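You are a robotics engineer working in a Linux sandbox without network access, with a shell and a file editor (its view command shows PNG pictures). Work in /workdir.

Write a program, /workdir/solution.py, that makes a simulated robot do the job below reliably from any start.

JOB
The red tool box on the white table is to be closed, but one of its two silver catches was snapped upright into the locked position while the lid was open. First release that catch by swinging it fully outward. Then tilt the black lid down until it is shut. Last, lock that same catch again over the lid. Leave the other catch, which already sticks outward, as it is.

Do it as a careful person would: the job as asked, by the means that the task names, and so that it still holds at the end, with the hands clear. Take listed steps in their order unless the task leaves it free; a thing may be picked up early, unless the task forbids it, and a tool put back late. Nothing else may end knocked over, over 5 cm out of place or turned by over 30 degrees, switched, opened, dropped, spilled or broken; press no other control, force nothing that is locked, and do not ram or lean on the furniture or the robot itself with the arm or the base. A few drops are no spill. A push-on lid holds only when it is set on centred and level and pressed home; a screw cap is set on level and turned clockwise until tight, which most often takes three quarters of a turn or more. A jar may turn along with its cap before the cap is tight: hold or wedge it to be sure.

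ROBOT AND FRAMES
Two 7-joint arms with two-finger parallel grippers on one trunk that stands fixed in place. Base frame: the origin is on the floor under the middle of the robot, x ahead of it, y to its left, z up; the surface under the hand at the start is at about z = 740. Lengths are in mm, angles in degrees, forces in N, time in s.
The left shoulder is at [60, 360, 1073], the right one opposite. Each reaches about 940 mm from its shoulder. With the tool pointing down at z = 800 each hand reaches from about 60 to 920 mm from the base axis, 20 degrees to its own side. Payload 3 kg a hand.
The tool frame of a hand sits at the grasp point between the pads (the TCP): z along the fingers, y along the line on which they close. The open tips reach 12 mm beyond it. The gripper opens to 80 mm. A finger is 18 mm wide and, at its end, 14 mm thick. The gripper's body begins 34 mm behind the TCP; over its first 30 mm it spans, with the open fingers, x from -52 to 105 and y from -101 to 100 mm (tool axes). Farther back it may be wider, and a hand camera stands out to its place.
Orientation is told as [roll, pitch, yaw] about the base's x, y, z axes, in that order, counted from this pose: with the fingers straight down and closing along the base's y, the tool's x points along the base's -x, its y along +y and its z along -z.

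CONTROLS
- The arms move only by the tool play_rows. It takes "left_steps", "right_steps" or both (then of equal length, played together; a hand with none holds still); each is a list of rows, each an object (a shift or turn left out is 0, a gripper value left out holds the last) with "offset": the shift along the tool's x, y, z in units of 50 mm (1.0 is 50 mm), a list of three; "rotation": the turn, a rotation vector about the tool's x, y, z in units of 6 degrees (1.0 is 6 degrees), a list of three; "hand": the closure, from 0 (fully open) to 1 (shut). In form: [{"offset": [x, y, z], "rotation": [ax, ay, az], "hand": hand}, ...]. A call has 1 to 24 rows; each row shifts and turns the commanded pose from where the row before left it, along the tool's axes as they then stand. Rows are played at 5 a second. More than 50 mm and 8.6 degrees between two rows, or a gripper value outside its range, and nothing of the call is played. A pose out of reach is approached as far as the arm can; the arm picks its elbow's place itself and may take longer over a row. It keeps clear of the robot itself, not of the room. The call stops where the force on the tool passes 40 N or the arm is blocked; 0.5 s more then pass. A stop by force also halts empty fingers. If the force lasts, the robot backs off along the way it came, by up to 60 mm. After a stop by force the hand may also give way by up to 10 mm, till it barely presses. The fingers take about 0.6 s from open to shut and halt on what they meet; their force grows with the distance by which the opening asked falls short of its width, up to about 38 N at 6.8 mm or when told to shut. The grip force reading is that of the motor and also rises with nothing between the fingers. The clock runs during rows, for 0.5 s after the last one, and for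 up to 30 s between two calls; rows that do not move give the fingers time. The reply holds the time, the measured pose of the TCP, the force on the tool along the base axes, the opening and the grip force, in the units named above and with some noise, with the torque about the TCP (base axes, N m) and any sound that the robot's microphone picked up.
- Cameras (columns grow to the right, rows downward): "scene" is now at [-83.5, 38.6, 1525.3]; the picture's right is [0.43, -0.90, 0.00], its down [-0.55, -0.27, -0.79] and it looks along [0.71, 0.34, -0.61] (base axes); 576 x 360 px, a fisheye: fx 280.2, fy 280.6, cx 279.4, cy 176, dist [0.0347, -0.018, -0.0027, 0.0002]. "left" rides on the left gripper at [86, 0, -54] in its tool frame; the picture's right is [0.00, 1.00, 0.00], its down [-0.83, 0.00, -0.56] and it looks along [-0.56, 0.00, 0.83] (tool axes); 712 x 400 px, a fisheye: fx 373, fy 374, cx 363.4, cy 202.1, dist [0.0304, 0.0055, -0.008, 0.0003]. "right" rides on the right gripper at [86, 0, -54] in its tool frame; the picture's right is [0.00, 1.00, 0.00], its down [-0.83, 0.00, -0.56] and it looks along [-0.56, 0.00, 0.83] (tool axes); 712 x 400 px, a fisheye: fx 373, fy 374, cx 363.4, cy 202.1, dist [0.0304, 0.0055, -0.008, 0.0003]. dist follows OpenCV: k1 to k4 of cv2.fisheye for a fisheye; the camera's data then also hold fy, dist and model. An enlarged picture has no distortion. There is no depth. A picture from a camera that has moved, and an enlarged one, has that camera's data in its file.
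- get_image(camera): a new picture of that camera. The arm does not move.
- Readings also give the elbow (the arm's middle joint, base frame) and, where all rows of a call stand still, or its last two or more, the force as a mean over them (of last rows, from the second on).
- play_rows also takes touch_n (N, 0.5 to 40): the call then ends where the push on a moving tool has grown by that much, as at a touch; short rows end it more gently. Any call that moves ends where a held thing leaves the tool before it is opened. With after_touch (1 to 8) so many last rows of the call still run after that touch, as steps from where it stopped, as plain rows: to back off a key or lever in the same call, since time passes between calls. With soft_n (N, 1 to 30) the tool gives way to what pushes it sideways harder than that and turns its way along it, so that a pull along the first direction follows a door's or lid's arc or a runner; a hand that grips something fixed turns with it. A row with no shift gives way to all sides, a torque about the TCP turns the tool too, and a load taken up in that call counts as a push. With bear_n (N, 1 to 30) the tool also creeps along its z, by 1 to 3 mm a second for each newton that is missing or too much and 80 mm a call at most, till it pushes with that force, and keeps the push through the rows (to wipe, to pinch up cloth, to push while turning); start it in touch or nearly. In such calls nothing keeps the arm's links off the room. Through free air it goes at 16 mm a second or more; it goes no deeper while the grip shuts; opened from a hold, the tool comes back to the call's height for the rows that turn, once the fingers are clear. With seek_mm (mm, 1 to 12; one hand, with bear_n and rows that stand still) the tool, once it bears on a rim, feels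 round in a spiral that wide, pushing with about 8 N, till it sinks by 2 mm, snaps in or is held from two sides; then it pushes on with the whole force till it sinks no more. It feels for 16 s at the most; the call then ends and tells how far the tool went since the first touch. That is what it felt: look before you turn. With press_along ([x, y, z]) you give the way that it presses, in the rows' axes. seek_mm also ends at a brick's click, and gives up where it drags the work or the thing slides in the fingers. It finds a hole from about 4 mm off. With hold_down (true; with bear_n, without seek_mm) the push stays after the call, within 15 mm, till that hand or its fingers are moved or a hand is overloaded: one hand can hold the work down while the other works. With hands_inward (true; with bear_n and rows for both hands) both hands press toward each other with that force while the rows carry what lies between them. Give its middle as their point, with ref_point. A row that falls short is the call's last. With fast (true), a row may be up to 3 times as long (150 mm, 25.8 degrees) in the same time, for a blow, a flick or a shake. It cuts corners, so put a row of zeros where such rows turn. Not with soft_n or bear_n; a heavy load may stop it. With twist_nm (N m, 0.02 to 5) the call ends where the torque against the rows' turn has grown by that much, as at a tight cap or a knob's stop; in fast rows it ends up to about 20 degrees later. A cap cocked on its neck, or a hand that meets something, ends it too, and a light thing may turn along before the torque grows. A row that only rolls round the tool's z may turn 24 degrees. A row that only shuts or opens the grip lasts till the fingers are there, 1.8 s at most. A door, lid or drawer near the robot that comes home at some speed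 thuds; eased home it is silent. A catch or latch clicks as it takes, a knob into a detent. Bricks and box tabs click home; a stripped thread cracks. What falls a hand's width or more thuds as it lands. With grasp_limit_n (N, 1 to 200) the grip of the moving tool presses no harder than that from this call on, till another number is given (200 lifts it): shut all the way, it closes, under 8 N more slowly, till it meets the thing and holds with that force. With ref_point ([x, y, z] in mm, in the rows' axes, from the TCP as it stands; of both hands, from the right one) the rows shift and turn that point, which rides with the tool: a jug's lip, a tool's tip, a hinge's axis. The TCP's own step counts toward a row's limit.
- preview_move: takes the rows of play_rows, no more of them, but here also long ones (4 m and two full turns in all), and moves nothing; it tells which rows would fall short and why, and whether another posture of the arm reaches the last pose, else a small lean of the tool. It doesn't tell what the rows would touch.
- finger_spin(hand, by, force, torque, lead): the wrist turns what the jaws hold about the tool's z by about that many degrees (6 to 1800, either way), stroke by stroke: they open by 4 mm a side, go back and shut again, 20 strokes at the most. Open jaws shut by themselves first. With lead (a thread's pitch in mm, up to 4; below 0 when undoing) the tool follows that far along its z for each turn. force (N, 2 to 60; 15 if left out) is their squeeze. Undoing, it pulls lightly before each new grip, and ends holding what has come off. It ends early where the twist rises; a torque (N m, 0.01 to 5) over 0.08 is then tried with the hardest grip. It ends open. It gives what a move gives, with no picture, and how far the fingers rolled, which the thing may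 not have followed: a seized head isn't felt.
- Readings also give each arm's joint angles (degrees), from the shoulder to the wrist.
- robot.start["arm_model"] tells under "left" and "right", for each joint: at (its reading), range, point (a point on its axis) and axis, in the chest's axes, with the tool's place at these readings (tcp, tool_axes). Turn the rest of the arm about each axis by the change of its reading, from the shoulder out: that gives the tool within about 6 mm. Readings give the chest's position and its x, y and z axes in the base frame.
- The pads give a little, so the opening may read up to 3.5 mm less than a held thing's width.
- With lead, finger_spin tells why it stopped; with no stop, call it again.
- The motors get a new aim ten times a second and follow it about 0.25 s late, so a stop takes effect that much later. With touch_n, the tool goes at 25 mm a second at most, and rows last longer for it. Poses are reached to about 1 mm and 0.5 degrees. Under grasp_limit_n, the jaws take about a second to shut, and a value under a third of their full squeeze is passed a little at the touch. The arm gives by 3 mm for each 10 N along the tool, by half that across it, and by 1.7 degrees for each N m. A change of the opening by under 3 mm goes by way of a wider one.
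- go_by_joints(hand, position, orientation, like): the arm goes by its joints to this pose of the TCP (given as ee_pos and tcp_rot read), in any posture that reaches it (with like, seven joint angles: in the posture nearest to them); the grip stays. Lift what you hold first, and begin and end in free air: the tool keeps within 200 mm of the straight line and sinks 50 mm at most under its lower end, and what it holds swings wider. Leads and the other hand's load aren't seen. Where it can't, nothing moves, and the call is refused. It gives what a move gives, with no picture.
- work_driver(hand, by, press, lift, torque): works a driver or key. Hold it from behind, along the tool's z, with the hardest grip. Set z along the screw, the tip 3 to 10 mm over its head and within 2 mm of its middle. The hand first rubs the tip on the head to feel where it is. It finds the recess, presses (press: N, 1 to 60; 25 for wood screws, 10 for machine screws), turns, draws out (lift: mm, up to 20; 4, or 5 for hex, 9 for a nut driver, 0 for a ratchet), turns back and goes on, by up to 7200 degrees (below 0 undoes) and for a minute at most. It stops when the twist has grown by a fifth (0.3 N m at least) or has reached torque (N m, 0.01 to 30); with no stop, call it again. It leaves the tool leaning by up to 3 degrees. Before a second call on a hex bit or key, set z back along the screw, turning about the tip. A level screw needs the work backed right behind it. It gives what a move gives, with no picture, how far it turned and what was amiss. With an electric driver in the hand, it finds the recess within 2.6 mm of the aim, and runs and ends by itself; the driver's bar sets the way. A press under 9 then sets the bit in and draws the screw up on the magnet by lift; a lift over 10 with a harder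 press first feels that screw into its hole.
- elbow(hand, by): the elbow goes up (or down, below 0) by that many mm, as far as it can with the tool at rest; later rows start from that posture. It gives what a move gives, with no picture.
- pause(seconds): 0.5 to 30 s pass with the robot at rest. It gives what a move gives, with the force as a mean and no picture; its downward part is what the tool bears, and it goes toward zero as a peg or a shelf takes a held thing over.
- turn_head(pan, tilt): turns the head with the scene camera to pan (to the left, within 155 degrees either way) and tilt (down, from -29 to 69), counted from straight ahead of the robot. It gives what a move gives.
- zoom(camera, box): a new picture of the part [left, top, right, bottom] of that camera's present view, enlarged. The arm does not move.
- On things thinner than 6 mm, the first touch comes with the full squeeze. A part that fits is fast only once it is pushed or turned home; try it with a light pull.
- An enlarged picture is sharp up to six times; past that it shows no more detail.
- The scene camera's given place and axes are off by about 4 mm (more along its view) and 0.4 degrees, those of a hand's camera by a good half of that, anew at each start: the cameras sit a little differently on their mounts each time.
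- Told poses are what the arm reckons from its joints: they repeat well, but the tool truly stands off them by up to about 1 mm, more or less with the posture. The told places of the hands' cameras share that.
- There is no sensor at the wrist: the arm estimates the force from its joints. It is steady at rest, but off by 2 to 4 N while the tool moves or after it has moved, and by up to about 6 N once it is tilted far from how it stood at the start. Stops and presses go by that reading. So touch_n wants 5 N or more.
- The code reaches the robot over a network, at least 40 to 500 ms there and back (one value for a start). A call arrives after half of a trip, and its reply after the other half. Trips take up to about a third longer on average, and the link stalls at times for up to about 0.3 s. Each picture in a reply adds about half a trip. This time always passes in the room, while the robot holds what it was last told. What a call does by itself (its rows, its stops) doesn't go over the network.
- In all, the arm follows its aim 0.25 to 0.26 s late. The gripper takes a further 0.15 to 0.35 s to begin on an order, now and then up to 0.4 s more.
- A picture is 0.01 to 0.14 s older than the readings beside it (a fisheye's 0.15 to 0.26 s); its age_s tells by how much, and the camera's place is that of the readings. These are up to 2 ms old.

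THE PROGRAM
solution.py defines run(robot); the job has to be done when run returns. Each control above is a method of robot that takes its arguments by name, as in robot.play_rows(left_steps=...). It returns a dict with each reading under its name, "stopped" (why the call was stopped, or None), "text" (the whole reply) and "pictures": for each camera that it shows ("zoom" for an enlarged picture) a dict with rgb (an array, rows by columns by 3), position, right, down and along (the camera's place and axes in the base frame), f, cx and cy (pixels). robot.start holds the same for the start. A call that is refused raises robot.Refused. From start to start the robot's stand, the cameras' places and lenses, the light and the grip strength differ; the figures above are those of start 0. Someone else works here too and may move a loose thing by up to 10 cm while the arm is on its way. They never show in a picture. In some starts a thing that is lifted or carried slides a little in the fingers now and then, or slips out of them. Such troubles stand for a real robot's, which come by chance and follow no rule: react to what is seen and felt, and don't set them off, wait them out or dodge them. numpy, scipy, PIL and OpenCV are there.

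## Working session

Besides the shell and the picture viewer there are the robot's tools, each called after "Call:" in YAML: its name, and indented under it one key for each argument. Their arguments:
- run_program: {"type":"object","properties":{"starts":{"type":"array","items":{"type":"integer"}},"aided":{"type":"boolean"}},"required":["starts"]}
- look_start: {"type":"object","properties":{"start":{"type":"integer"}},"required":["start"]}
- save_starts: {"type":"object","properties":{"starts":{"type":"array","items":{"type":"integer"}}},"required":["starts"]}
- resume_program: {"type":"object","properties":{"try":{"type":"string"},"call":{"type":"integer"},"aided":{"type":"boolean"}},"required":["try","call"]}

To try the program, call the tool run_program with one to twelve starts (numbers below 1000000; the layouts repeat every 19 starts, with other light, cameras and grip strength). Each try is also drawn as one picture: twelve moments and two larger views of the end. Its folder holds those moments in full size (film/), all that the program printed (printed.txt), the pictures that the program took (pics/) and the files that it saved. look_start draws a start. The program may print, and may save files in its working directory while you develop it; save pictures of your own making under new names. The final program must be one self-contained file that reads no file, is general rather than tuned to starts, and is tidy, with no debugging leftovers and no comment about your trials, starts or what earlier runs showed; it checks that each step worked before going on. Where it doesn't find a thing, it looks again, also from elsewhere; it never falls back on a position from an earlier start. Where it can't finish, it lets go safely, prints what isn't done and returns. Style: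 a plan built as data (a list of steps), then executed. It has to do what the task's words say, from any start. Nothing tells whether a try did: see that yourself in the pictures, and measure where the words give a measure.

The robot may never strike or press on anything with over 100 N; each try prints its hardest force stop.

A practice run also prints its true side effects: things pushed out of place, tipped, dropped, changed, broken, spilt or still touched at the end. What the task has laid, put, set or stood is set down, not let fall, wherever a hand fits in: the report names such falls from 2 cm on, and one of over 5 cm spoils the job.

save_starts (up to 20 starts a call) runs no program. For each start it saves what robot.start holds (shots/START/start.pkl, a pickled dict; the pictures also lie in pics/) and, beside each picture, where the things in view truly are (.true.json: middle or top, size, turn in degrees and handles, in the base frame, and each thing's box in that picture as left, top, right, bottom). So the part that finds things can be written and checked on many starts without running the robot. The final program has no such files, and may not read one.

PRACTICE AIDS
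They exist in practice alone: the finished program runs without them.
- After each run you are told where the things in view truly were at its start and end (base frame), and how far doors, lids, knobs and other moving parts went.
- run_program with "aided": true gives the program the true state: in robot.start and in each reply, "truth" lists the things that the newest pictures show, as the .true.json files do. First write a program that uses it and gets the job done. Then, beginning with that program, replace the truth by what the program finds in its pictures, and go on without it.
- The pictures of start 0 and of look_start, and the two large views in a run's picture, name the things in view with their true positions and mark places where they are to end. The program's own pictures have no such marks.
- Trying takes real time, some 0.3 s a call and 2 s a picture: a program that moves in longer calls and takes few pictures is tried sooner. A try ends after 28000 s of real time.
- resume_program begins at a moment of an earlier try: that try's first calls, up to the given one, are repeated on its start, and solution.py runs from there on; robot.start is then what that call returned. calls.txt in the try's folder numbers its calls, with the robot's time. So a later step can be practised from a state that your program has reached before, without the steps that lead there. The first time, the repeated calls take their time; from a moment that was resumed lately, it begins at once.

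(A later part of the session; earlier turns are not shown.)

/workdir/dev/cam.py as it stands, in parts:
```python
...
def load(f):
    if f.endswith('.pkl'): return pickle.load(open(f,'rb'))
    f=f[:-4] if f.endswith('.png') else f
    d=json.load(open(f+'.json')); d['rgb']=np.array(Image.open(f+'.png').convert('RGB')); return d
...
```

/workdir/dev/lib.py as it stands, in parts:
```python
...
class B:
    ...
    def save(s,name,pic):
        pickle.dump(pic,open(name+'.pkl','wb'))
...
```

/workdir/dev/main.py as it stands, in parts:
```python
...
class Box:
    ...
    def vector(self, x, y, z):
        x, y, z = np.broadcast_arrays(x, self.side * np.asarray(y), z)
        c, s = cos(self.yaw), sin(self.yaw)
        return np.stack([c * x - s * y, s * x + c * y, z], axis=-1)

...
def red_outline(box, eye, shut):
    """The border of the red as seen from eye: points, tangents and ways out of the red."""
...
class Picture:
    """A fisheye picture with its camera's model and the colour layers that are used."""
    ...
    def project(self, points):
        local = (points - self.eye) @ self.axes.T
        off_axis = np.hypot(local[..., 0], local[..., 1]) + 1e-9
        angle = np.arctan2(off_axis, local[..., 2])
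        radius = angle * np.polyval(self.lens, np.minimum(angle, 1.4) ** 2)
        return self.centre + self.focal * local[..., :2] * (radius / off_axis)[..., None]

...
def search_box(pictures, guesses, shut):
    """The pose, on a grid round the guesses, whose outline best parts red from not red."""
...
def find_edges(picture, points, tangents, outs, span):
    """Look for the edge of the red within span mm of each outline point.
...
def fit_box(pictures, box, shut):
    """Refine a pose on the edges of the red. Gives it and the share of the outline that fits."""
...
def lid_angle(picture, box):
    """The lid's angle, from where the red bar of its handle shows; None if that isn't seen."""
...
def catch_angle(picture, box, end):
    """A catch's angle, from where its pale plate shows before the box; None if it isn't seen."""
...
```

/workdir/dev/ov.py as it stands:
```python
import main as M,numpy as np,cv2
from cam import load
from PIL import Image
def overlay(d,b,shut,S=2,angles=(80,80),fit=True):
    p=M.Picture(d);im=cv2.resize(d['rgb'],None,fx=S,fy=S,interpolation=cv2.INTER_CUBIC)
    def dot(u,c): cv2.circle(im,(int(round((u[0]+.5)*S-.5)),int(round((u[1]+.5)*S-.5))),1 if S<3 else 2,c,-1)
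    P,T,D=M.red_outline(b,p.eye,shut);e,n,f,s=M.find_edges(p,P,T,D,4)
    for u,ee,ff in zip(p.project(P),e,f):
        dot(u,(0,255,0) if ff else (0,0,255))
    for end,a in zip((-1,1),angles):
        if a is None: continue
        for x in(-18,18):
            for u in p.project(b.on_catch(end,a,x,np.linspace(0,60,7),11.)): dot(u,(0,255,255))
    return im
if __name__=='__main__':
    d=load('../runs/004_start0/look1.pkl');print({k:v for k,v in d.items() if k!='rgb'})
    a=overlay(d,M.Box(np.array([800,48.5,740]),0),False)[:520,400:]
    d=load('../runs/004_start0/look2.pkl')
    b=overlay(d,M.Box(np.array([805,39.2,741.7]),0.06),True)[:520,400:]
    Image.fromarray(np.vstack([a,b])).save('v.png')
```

View /workdir/runs/007_start20/film.png

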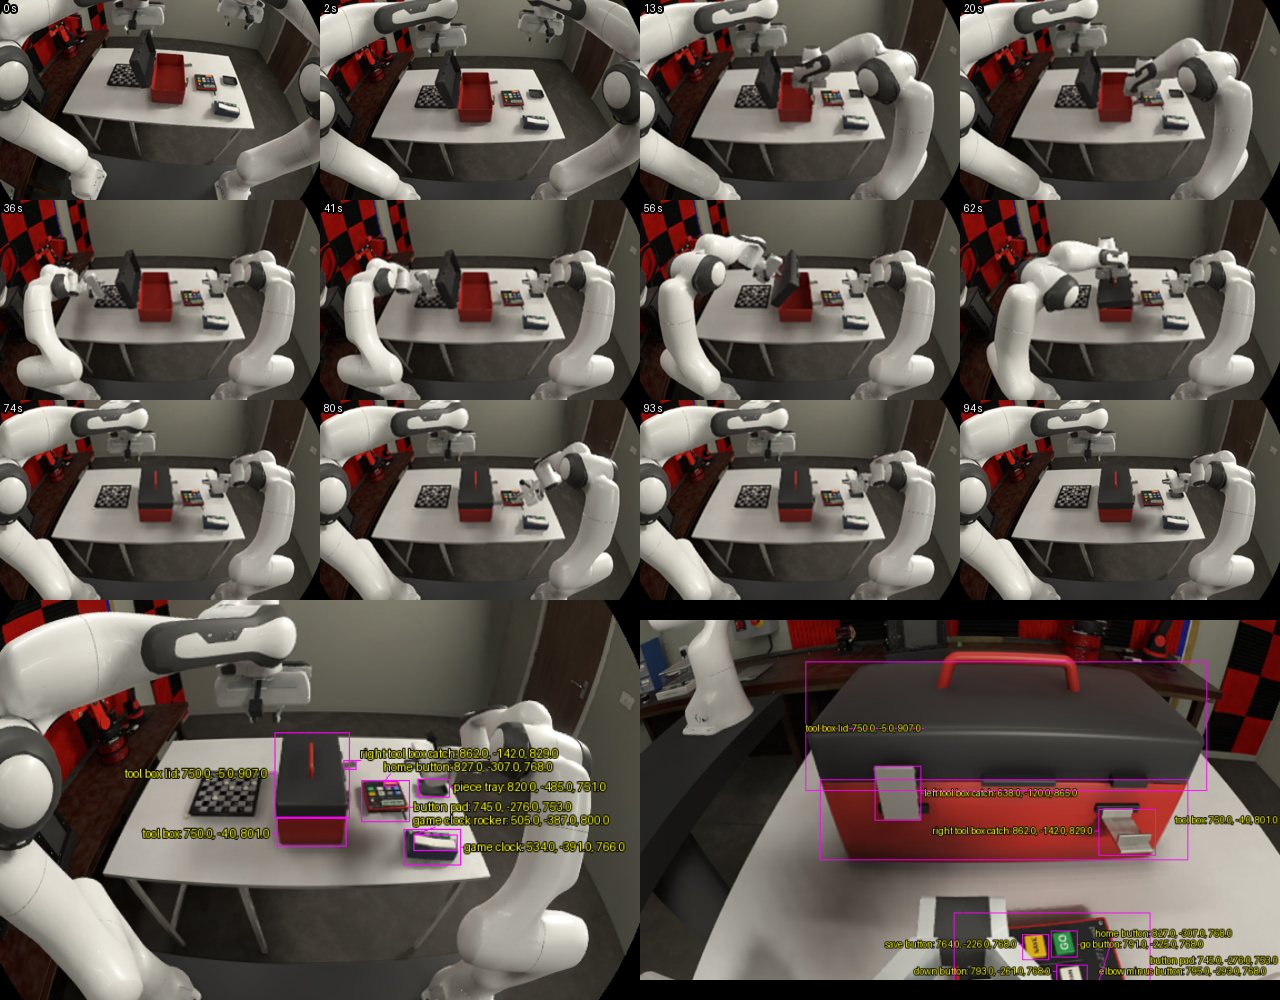

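```bash
cd /workdir/dev; cat > t5.py <<'EOF'
import main as M,pickle,glob,sys,time,numpy as np
from dataclasses import replace
rng=np.random.default_rng(0)
for run in sorted(glob.glob('../runs/00[67]_*')):
    print(run)
    for f in sorted(glob.glob(run+'/v*.pkl'))[3:]:
        c,d,tr,rd=pickle.load(open(f,'rb'));p=M.Picture(d)
        t=tr['tool box lid'];yaw=np.degrees(np.arctan2(-t['axis'][1],-t['axis'][0]))
        B=M.Box(np.zeros(3),yaw);B=replace(B,origin=np.array(t['pivot'])-B.vector(0,M.HINGE_Y,M.HINGE_Z))
        ca=[tr.get(n,{'now':None})['now'] for n in('left tool box catch','right tool box catch')]
        s=f"{f[-7:-4]} {c:5} {np.round(rd[c+'_ee_pos']-B.origin)} lid {t['now']:5} {ca} "
        if c=='left': print(s,'lid->',M.lid_angle(p,B));continue
        g=[replace(B,origin=B.origin+[*rng.uniform(-60,60,2),0],yaw=y) for y in np.arange(-32.,31,6)]
        r=[(*M.fit_box([p],M.search_box([p],g,sh),sh),sh) for sh in(False,True)]
        b,sh,shut=r[t['now']<20]
        print(s,(b.origin-B.origin).round(1),round(b.yaw-B.yaw,2),[round(x[1],2) for x in r],M.catch_angle(p,b,-1),M.catch_angle(p,b,1),M.lid_angle(p,b))
EOF
python t5.py
```

```text
../runs/006_start0Traceback (most recent call last):
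  File "/workdir/dev/t5.py", line 11, in <module>
    s=f"{f[-7:-4]} {c:5} {np.round(rd[c+'_ee_pos']-B.origin)} lid {t['now']:5} {ca} "
                                   ~~^^^^^^^^^^^^^
KeyError: 'right_ee_pos'
```

```bash
cd /workdir/dev; cat > sv.py <<'EOF'
import pickle,glob,sys,numpy as np
from PIL import Image
run=sys.argv[1];idx=[int(x) for x in sys.argv[2].split(',')]
ims=[pickle.load(open(f'../runs/{run}/v{i:02d}.pkl','rb'))[1]['rgb'] for i in idx]
ims+= [np.zeros_like(ims[0])]*(len(ims)%2)
Image.fromarray(np.vstack([np.hstack(ims[i:i+2]) for i in range(0,len(ims),2)])).save('v.png')
EOF
python sv.py 007_start20 4,6,7,10,12,13,14,15
```

```text
(no output)
```

View /workdir/dev/v.png

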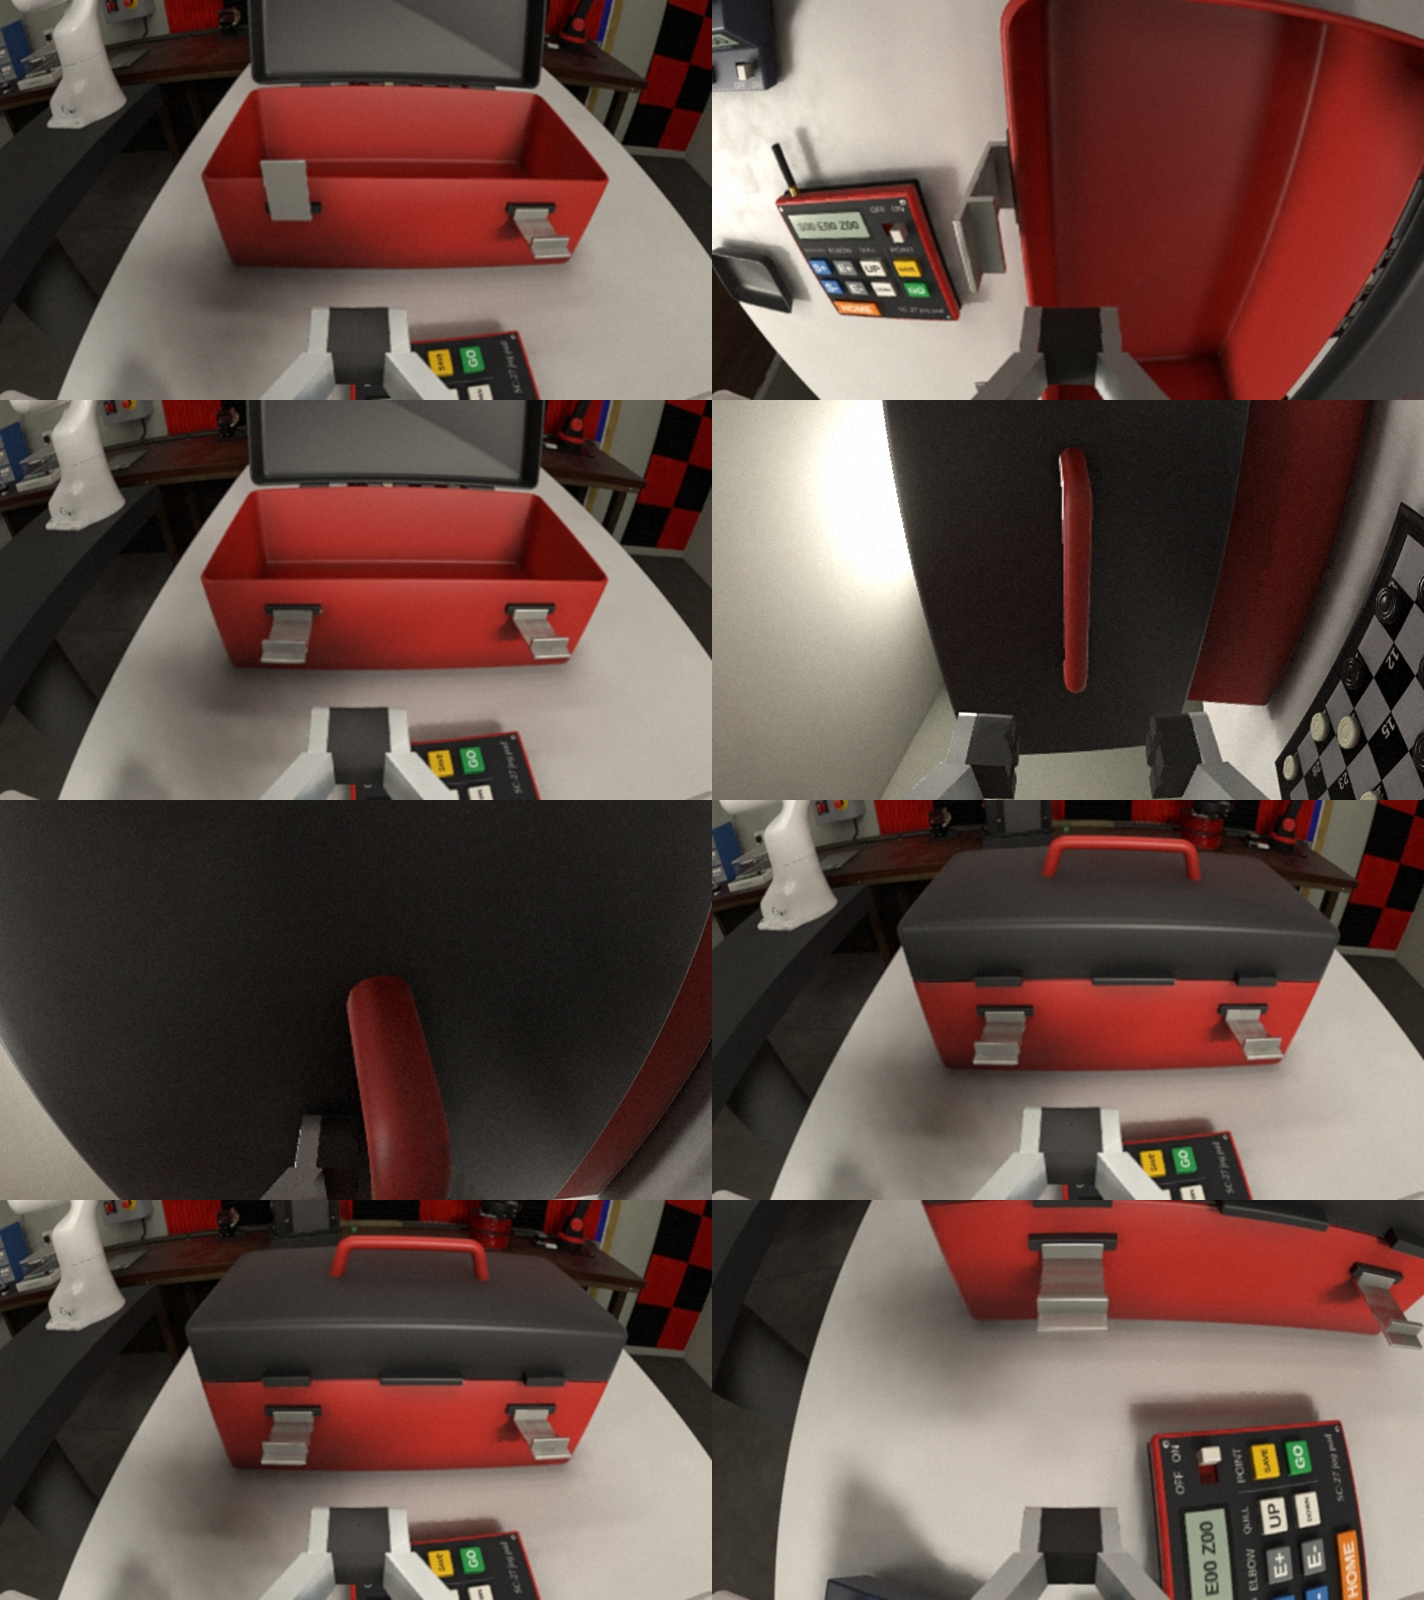

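```bash
cd /workdir/dev; sed -i "s/rd\[c+'_ee_pos'\]/p.eye/" t5.py; python t5.py
```

```text
../runs/006_start0
v04 right [ -49. -355.  309.] lid 105.0 [0.0, None]  [ 5.2  0.5 -0.2] -0.45 [np.float64(0.99), np.float64(0.59)] 2.0 79.5 None
v05 right [ -49. -355.  309.] lid 105.0 [0.0, None]  [ 5.2  0.5 -0.1] -0.49 [np.float64(0.99), np.float64(0.59)] 2.0 79.5 None
v06 right [-197.  -80.  245.] lid 105.0 [0.0, 80.0]  [1.5 3.9 0.6] -0.21 [np.float64(0.72), 0.0] None None None
v07 right [ -49. -353.  309.] lid 105.0 [80.0, 80.0]  [ 4.9  0.6 -0.4] -0.47 [np.float64(0.99), np.float64(0.59)] 80.0 79.5 None
v08 right [ -49. -353.  309.] lid 105.0 [80.0, 80.0]  [ 4.9  0.5 -0.4] -0.47 [np.float64(0.99), np.float64(0.59)] 80.0 79.5 None
v09 right [ -49. -353.  309.] lid 105.0 [80.0, 80.0]  [ 4.9  0.6 -0.4] -0.48 [np.float64(0.99), np.float64(0.59)] 80.0 79.5 None
v10 left  [-145.  378.  219.] lid 105.0 [80.0, 80.0]  lid-> 105.25
v11 right [ -49. -354.  309.] lid 105.0 [80.0, 80.0]  [ 5.   0.5 -0.4] -0.45 [np.float64(0.99), np.float64(0.59)] 80.0 80.0 None
v12 right [ -51. -354.  309.] lid  -0.0 [80.0, 80.0]  [ 4.7 -0.1  0.4] -0.63 [np.float64(0.43), np.float64(0.59)] 80.5 80.0 0.5
v13 right [ -51. -354.  309.] lid  -0.0 [80.0, 80.0]  [ 4.8 -0.   0.3] -0.62 [np.float64(0.43), np.float64(0.59)] 81.0 80.0 0.5
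v14 right [-109. -268.  246.] lid  -0.0 [80.0, 80.0]  [ 4.1  0.7 -3.5] -0.6 [np.float64(0.89), np.float64(0.65)] 35.5 None None
v15 right [ -45. -353.  308.] lid  -0.0 [0.1, 80.0]  [ 4.9 -0.6  0.7] -0.67 [np.float64(0.42), np.float64(0.59)] 2.5 80.0 0.5
../runs/006_start1
v04 right [ -49. -355.  309.] lid 105.0 [0.0, 80.0]  [-0.4  0.9 -1.8] 0.39 [np.float64(0.99), np.float64(0.59)] 1.0 80.0 None
v05 right [ -49. -355.  309.] lid 105.0 [0.0, 80.0]  [-0.4  1.  -1.8] 0.38 [np.float64(0.99), np.float64(0.59)] 1.0 80.0 None
v06 right [-197.  -80.  246.] lid 105.0 [0.0, 80.0]  [ 38.7 -17.9   0. ] -2.0 [0.0, 0.0] None None None
v07 right [ -49. -355.  308.] lid 105.0 [80.0, 80.0]  [-0.3  1.  -1.9] 0.38 [np.float64(0.99), np.float64(0.59)] 80.5 80.0 None
v08 right [ -49. -355.  308.] lid 105.0 [80.0, 80.0]  [-0.3  1.  -2. ] 0.38 [np.float64(0.99), np.float64(0.58)] 80.0 80.5 None
v09 right [ -49. -354.  308.] lid 105.0 [80.0, 80.0]  [-0.4  1.1 -2. ] 0.32 [np.float64(0.99), np.float64(0.59)] 80.5 80.5 None
v10 left  [-130.  388.  220.] lid 105.0 [80.0, 80.0]  lid-> 105.0
v11 right [ -49. -355.  308.] lid 105.0 [80.0, 80.0]  [-0.3  1.1 -2. ] 0.36 [np.float64(0.99), np.float64(0.59)] 80.0 80.5 None
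v12 right [ -50. -357.  308.] lid  -0.0 [80.0, 80.0]  [-0.5  0.6 -1.3] 0.01 [np.float64(0.43), np.float64(0.62)] 80.0 80.0 0.75
v13 right [ -50. -357.  308.] lid  -0.0 [80.0, 80.0]  [-0.4  0.7 -1.4] 0.01 [np.float64(0.43), np.float64(0.62)] 80.5 80.0 0.75
v14 right [-109. -268.  246.] lid  -0.0 [80.0, 80.0]  [-1.8  1.2 -4.4] -0.01 [np.float64(0.86), np.float64(0.62)] 35.0 None None
v15 right [ -47. -355.  310.] lid  -0.0 [0.1, 80.0]  [-0.5  0.5 -1.4] -0.06 [np.float64(0.41), np.float64(0.62)] 2.0 80.5 0.5
../runs/006_start2
v04 right [ -50. -355.  308.] lid 105.0 [0.0, None]  [2.3 0.7 4.7] 0.38 [np.float64(0.99), np.float64(0.6)] 2.0 81.0 None
v05 right [ -50. -355.  308.] lid 105.0 [0.0, None]  [2.3 0.7 4.6] 0.39 [np.float64(0.99), np.float64(0.6)] 2.0 81.0 None
v06 right [-196.  -79.  246.] lid 105.0 [0.0, 80.0]  [82.6 -0.3  3.9] -0.14 [0.0, 0.0] None None None
v07 right [ -50. -353.  309.] lid 105.0 [80.0, 80.0]  [2.3 1.  4.7] 0.46 [np.float64(0.99), np.float64(0.58)] 81.5 81.5 None
v08 right [ -50. -353.  309.] lid 105.0 [80.0, 80.0]  [2.3 1.  4.7] 0.47 [np.float64(0.99), np.float64(0.58)] 81.0 81.5 None
v09 right [ -50. -353.  309.] lid 105.0 [80.0, 80.0]  [2.2 1.2 4.9] 0.38 [np.float64(0.99), np.float64(0.58)] 82.0 82.0 None
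v10 left  [-116.  397.  220.] lid 105.0 [80.0, 80.0]  lid-> 105.75
v11 right [ -50. -353.  309.] lid 105.0 [80.0, 80.0]  [2.2 1.1 4.9] 0.4 [np.float64(0.99), np.float64(0.58)] 81.5 82.0 None
v12 right [ -52. -353.  309.] lid  -0.0 [80.0, 80.0]  [1.2 0.9 5.2] 0.14 [np.float64(0.41), np.float64(0.65)] 82.0 81.5 0.5
v13 right [ -52. -353.  309.] lid  -0.0 [80.0, 80.0]  [1.3 0.9 5.3] 0.16 [np.float64(0.41), np.float64(0.65)] 82.0 81.5 0.5
v14 right [-109. -268.  246.] lid  -0.0 [80.0, 80.0]  [-0.1  3.4  2.2] 0.13 [np.float64(0.87), np.float64(0.69)] 35.0 None None
v15 right [ -46. -354.  308.] lid  -0.0 [0.1, 80.0]  [1.6 0.9 5.5] 0.04 [np.float64(0.41), np.float64(0.68)] 3.0 82.0 0.5
../runs/006_start3
v04 right [ -50. -353.  309.] lid 105.0 [0.0, None]  [-1.4 -2.1  8.4] 0.53 [np.float64(0.98), np.float64(0.57)] 3.0 80.0 None
v05 right [ -50. -354.  309.] lid 105.0 [0.0, None]  [-1.5 -2.3  8.3] 0.58 [np.float64(0.97), np.float64(0.56)] 3.0 80.5 None
v06 right [-198.  -79.  246.] lid 105.0 [0.0, 80.0]  [-187.8   -6.6    6.5] 2.08 [0.0, 0.0] None None None
v07 right [ -50. -353.  308.] lid 105.0 [80.0, 80.0]  [-1.5 -2.2  8.1] 0.58 [np.float64(0.94), np.float64(0.53)] 80.5 81.0 None
v08 right [ -50. -353.  308.] lid 105.0 [80.0, 80.0]  [-1.5 -2.1  8.1] 0.51 [np.float64(0.96), np.float64(0.53)] 81.0 81.0 None
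v09 right [ -50. -353.  308.] lid 105.0 [80.0, 80.0]  [-1.4 -2.2  8.1] 0.57 [np.float64(0.95), np.float64(0.53)] 80.5 81.0 None
v10 left  [-159.  369.  218.] lid 105.0 [80.0, 80.0]  lid-> 104.25
v11 right [ -50. -353.  308.] lid 105.0 [80.0, 80.0]  [-1.5 -2.2  8.1] 0.56 [np.float64(0.97), np.float64(0.55)] 80.5 81.0 None
v12 right [ -52. -355.  308.] lid  -0.0 [80.0, 80.0]  [-2.2 -2.3  8.6] 0.47 [np.float64(0.42), np.float64(0.66)] 80.5 80.0 0.25
v13 right [ -52. -355.  308.] lid  -0.0 [80.0, 80.0]  [-2.4 -2.2  8.6] 0.41 [np.float64(0.42), np.float64(0.68)] 81.0 80.5 0.25
v14 right [-113. -267.  246.] lid  -0.0 [80.0, 80.0]  [-2.5  1.5  7.6] 0.47 [np.float64(0.87), np.float64(0.71)] 36.0 None None
v15 right [ -51. -353.  309.] lid  -0.0 [0.1, 80.0]  [-2.1 -2.4  9. ] 0.5 [np.float64(0.41), np.float64(0.66)] 4.0 81.0 0.25
../runs/007_start20
v04 right [ -49. -355.  308.] lid 105.0 [0.0, None]  [-2.9  3.1 -4.3] 0.04 [np.float64(0.99), np.float64(0.59)] 1.5 80.5 None
v05 right [ -49. -355.  308.] lid 105.0 [0.0, None]  [-2.8  3.1 -4.4] 0.04 [np.float64(0.99), np.float64(0.59)] 1.0 80.5 None
v06 right [-196.  -80.  246.] lid 105.0 [0.0, 80.0]  [ 32.4 -29.    0. ] -2.0 [0.0, 0.0] 37.5 None None
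v07 right [ -50. -355.  309.] lid 105.0 [80.0, 80.0]  [-2.8  3.1 -4.1] -0.02 [np.float64(0.99), np.float64(0.59)] 81.5 80.5 None
v08 right [ -50. -355.  309.] lid 105.0 [80.0, 80.0]  [-2.8  3.  -4.1] 0.02 [np.float64(0.99), np.float64(0.59)] 81.0 80.5 None
v09 right [ -50. -355.  309.] lid 105.0 [80.0, 80.0]  [-2.8  3.  -4.1] -0.01 [np.float64(0.99), np.float64(0.59)] 81.0 81.0 None
v10 left  [-121.  393.  172.] lid 105.0 [80.0, 80.0]  lid-> 106.5
v11 right [ -50. -355.  309.] lid 105.0 [80.0, 80.0]  [-2.9  2.9 -4. ] -0.0 [np.float64(0.99), np.float64(0.58)] 81.0 81.0 None
v12 left  [-121.  252.  213.] lid 102.1 [80.0, 80.0]  lid-> None
v13 right [ -50. -354.  309.] lid  -0.0 [80.0, 80.0]  [-2.7  2.5 -3.6] 0.19 [np.float64(0.41), np.float64(0.62)] 82.0 80.5 1.0
v14 right [ -50. -354.  309.] lid  -0.0 [80.0, 80.0]  [-2.6  2.5 -3.7] 0.23 [np.float64(0.41), np.float64(0.62)] 81.5 81.0 1.0
v15 right [-112. -268.  247.] lid  -0.0 [80.0, 80.0]  [-2.5 -0.1 -6.6] 0.1 [np.float64(0.86), np.float64(0.57)] 35.0 None None
v16 right [ -49. -354.  310.] lid  -0.0 [0.1, 80.0]  [-3.2  2.2 -3.5] 0.17 [np.float64(0.41), np.float64(0.59)] 2.0 80.5 0.75
../runs/007_start23
v04 right [ -50. -354.  309.] lid 105.0 [0.0, None]  [-2.4 -0.7  3.1] -0.37 [np.float64(0.99), np.float64(0.59)] 1.0 80.0 None
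v05 right [ -50. -354.  309.] lid 105.0 [0.0, None]  [-2.4 -0.6  3. ] -0.37 [np.float64(0.99), np.float64(0.59)] 1.5 80.0 None
v06 right [-199.  -80.  245.] lid 105.0 [0.0, 80.0]  [34.6 -1.   2.3] -0.14 [0.0, 0.0] None None None
v07 right [ -50. -355.  307.] lid 105.0 [80.0, 80.0]  [-2.6 -0.8  3. ] -0.31 [np.float64(0.99), np.float64(0.59)] 80.5 81.0 None
v08 right [ -50. -355.  307.] lid 105.0 [80.0, 80.0]  [-2.6 -0.9  3. ] -0.28 [np.float64(0.99), np.float64(0.59)] 80.5 80.5 None
v09 right [ -50. -356.  307.] lid 105.0 [80.0, 80.0]  [-2.6 -0.8  3. ] -0.32 [np.float64(0.99), np.float64(0.59)] 81.0 80.0 None
v10 left  [-150.  374.  175.] lid 105.0 [80.0, 80.0]  lid-> 104.25
v11 right [ -50. -356.  307.] lid 105.0 [80.0, 80.0]  [-2.6 -0.8  3. ] -0.3 [np.float64(0.99), np.float64(0.59)] 80.5 80.5 None
v12 left  [-126.  235.  215.] lid 101.2 [80.0, 80.0]  lid-> None
v13 right [ -50. -353.  307.] lid  -0.0 [80.0, 80.0]  [-2.3 -0.7  3.4] -0.2 [np.float64(0.41), np.float64(0.59)] 80.5 80.5 0.5
v14 right [ -50. -353.  307.] lid  -0.0 [80.0, 80.0]  [-2.3 -0.7  3.4] -0.2 [np.float64(0.41), np.float64(0.59)] 81.0 80.5 0.5
v15 right [-112. -268.  246.] lid  -0.0 [80.0, 80.0]  [-2.6  0.9  1.5] -0.06 [np.float64(0.89), np.float64(0.71)] 34.5 None None
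v16 right [ -51. -354.  308.] lid  -0.0 [0.1, 80.0]  [-2.5 -0.7  3.8] -0.19 [np.float64(0.41), np.float64(0.68)] 3.5 80.5 0.5/workdir/dev/main.py:188: RuntimeWarning: Mean of empty slice.
  scores += np.nan_to_num(inside * (1 - outside)).mean(axis=1)
numpy/_core/_methods.py:136: RuntimeWarning: invalid value encountered in divide
  ret = um.true_divide(
```

```bash
cd /workdir/dev; cat > t6.py <<'EOF'
import main as M,pickle,glob,sys,time,numpy as np,copy
from dataclasses import replace
from scipy.optimize import least_squares
from scipy.spatial.transform import Rotation as R
def truth(tr):
    t=tr['tool box lid'];yaw=np.degrees(np.arctan2(-t['axis'][1],-t['axis'][0]))
    B=M.Box(np.zeros(3),yaw);return replace(B,origin=np.array(t['pivot'])-B.vector(0,M.HINGE_Y,M.HINGE_Z))
def mounted(p,m):
    q=copy.copy(p);q.eye=p.eye+m[:3]@p.axes;q.axes=R.from_rotvec(m[3:],degrees=True).as_matrix()@p.axes;return q
def calib(pics,box):
    m=np.zeros(6)
    for span in(16,8,4,4):
        ms=[]
        for p in pics:
            q=mounted(p,m);P,T,O=M.red_outline(box,q.eye,False);e,n,f,s=M.find_edges(q,P,T,O,span);ms.append((p,P[f]-box.origin,e[f],n[f]))
        def res(v):
            T=R.from_euler('z',v[3],degrees=True).as_matrix()
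            return np.concatenate([((mounted(p,v[4:]).project(box.origin+v[:3]+P@T.T)-e)*n).sum(1) for p,P,e,n in ms]+[v[4:]/[6,6,6,.8,.8,.8]])
        f=least_squares(res,np.r_[np.zeros(4),m],loss='soft_l1',f_scale=.5);m=f.x[4:];box=replace(box,origin=box.origin+f.x[:3],yaw=box.yaw+f.x[3])
    return box,m,np.median(np.abs(f.fun)),[len(x[1]) for x in ms]
if __name__=='__main__':
  for run in sorted(glob.glob('../runs/00[67]_*')):
    print(run)
    D={i:pickle.load(open(f'{run}/v{i:02d}.pkl','rb')) for i in(3,4,6)}
    B=truth(D[4][2]);P={i:M.Picture(d[1]) for i,d in D.items()}
    b0=M.fit_box([P[4]],B,False)[0]
    for s in((4,),(3,4),(4,6),(3,4,6)):
        b,m,r,n=calib([P[i] for i in s],b0)
        bb=M.fit_box([mounted(P[4],m)],b,False)[0]
        print(' ',s,(b.origin-B.origin).round(1),round(b.yaw-B.yaw,2),(bb.origin-B.origin).round(1),m.round(2),round(r,2),n)
EOF
python t6.py
```

```text
../runs/006_start0
  (4,) [ 5.8 -0.1 -0.9] -0.36 [ 5.8 -0.1 -0.9] [-0.   -0.   -0.    0.13 -0.07  0.08] 0.13 [147]
  (3, 4) [3.7 1.2 0.2] 0.06 [3.7 1.2 0.2] [ 0.35 -1.49 -0.05  0.14  0.23  0.35] 0.18 [123, 147]
  (4, 6) [ 2.   1.6 -1.1] -0.09 [ 2.   1.6 -1.1] [-2.17 -0.14  1.31  0.05  0.13  0.25] 0.15 [147, 36]
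  (3, 4, 6) [ 2.5  0.9 -0.1] -0.04 [ 2.5  1.  -0.2] [-3.39  1.59  0.92 -0.21 -0.08  0.27] 0.22 [118, 147, 35]
../runs/006_start1
  (4,) [-0.9  0.4 -2.8] 0.29 [-0.9  0.4 -2.8] [-0.   -0.   -0.    0.13  0.06 -0.07] 0.16 [147]
  (3, 4) [ 1.5  1.1 -0.8] 0.18 [ 1.5  1.1 -0.8] [ 1.57 -1.96 -0.74  0.12 -0.04 -0.13] 0.17 [111, 147]
  (4, 6) [ 1.1  1.7 -1.2] 0.06 [ 1.   1.7 -1.2] [ 0.11 -1.8   0.14  0.08 -0.16 -0.24] 0.15 [147, 46]
  (3, 4, 6) [ 1.5  1.8 -1.3] 0.12 [ 1.5  1.8 -1.3] [-0.13 -1.17  0.49  0.   -0.24 -0.22] 0.18 [111, 146, 45]
../runs/006_start2
  (4,) [ 1.2 -1.2  1. ] 0.18 [ 1.2 -1.2  1. ] [ 0.    0.    0.    0.52  0.12 -0.15] 0.18 [147]
  (3, 4) [0.4 0.8 1.6] 0.3 [0.3 0.7 1.7] [-1.35 -1.67  1.11  0.51  0.07 -0.1 ] 0.21 [128, 147]
  (4, 6) [-1.   1.   0.9] 0.09 [-1.   0.9  0.9] [-2.98 -0.92  1.82  0.46  0.03 -0.21] 0.19 [147, 33]
  (3, 4, 6) [-0.3  0.9  1.3] 0.23 [-0.3  0.7  1.4] [-3.69  0.66  1.96  0.23 -0.13 -0.13] 0.22 [127, 147, 33]
../runs/006_start3
  (4,) [-2.6 -3.8  5.1] 0.31 [-2.6 -3.8  5.1] [ 0.   -0.    0.    0.46  0.13 -0.15] 0.21 [145]
  (3, 4) [-2.5 -1.3  6.1] 0.05 [-2.5 -1.4  6.2] [-1.53 -2.78  1.31  0.48 -0.08 -0.33] 0.24 [123, 144]
  (4, 6) [-4.4 -1.8  4.7] -0.04 [-4.4 -1.8  4.8] [-4.18 -0.54  2.08  0.36 -0.17 -0.39] 0.19 [145, 30]
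  (3, 4, 6) [-3.8 -1.9  5.2] -0.0 [-3.9 -2.   5.3] [-4.5   0.95  2.03  0.13 -0.26 -0.37] 0.24 [117, 145, 30]
../runs/007_start20
  (4,) [-2.   2.  -5.8] 0.18 [-2.   2.  -5.8] [ 0.   -0.   -0.    0.25 -0.09  0.11] 0.2 [148]
  (3, 4) [ 3.7  2.4 -2.8] 0.23 [ 3.7  2.3 -2.7] [ 5.15 -2.63 -1.73  0.26 -0.16  0.13] 0.22 [141, 147]
  (4, 6) [ 3.2  2.4 -2.5] -0.04 [ 3.2  2.4 -2.4] [ 3.14 -1.64 -1.42  0.07 -0.34 -0.05] 0.24 [147, 50]
  (3, 4, 6) [ 3.1  2.5 -2.6] 0.06 [ 3.   2.4 -2.4] [ 3.11 -1.86 -1.48  0.11 -0.33  0.  ] 0.23 [141, 147, 50]
../runs/007_start23
  (4,) [-1.7 -1.9  1.4] -0.25 [-1.7 -1.9  1.4] [-0.    0.   -0.    0.29 -0.08  0.1 ] 0.19 [147]
  (3, 4) [-2.2 -1.5  2.6] 0.2 [-2.2 -1.5  2.7] [ 1.54 -1.18 -0.8   0.31  0.17  0.37] 0.17 [142, 147]
  (4, 6) [-3.  -0.9  2. ] -0.01 [-3. -1.  2.] [-0.11 -0.81  0.18  0.27  0.06  0.24] 0.16 [147, 37]
  (3, 4, 6) [-2.5 -0.9  2.1] 0.14 [-2.5 -1.   2.2] [-0.61  0.17  0.4   0.14 -0.04  0.33] 0.18 [142, 147, 36]
```

```bash
cd /workdir/dev; cat > t7.py <<'EOF'
import main as M,pickle,numpy as np
from ov import overlay
from t6 import truth
from PIL import Image
c,d,tr,rd=pickle.load(open('../runs/007_start20/v13.pkl','rb'));B=truth(tr)
c,d0,tr0,rd=pickle.load(open('../runs/007_start20/v11.pkl','rb'))
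b=M.fit_box([M.Picture(d0)],truth(tr0),False)[0]
b=M.fit_box([M.Picture(d)],B,True)[0]
Image.fromarray(overlay(d,b,True,3)[400:900,500:1950]).save('v.png')
EOF
python t7.py
```

```text
(no output)
```

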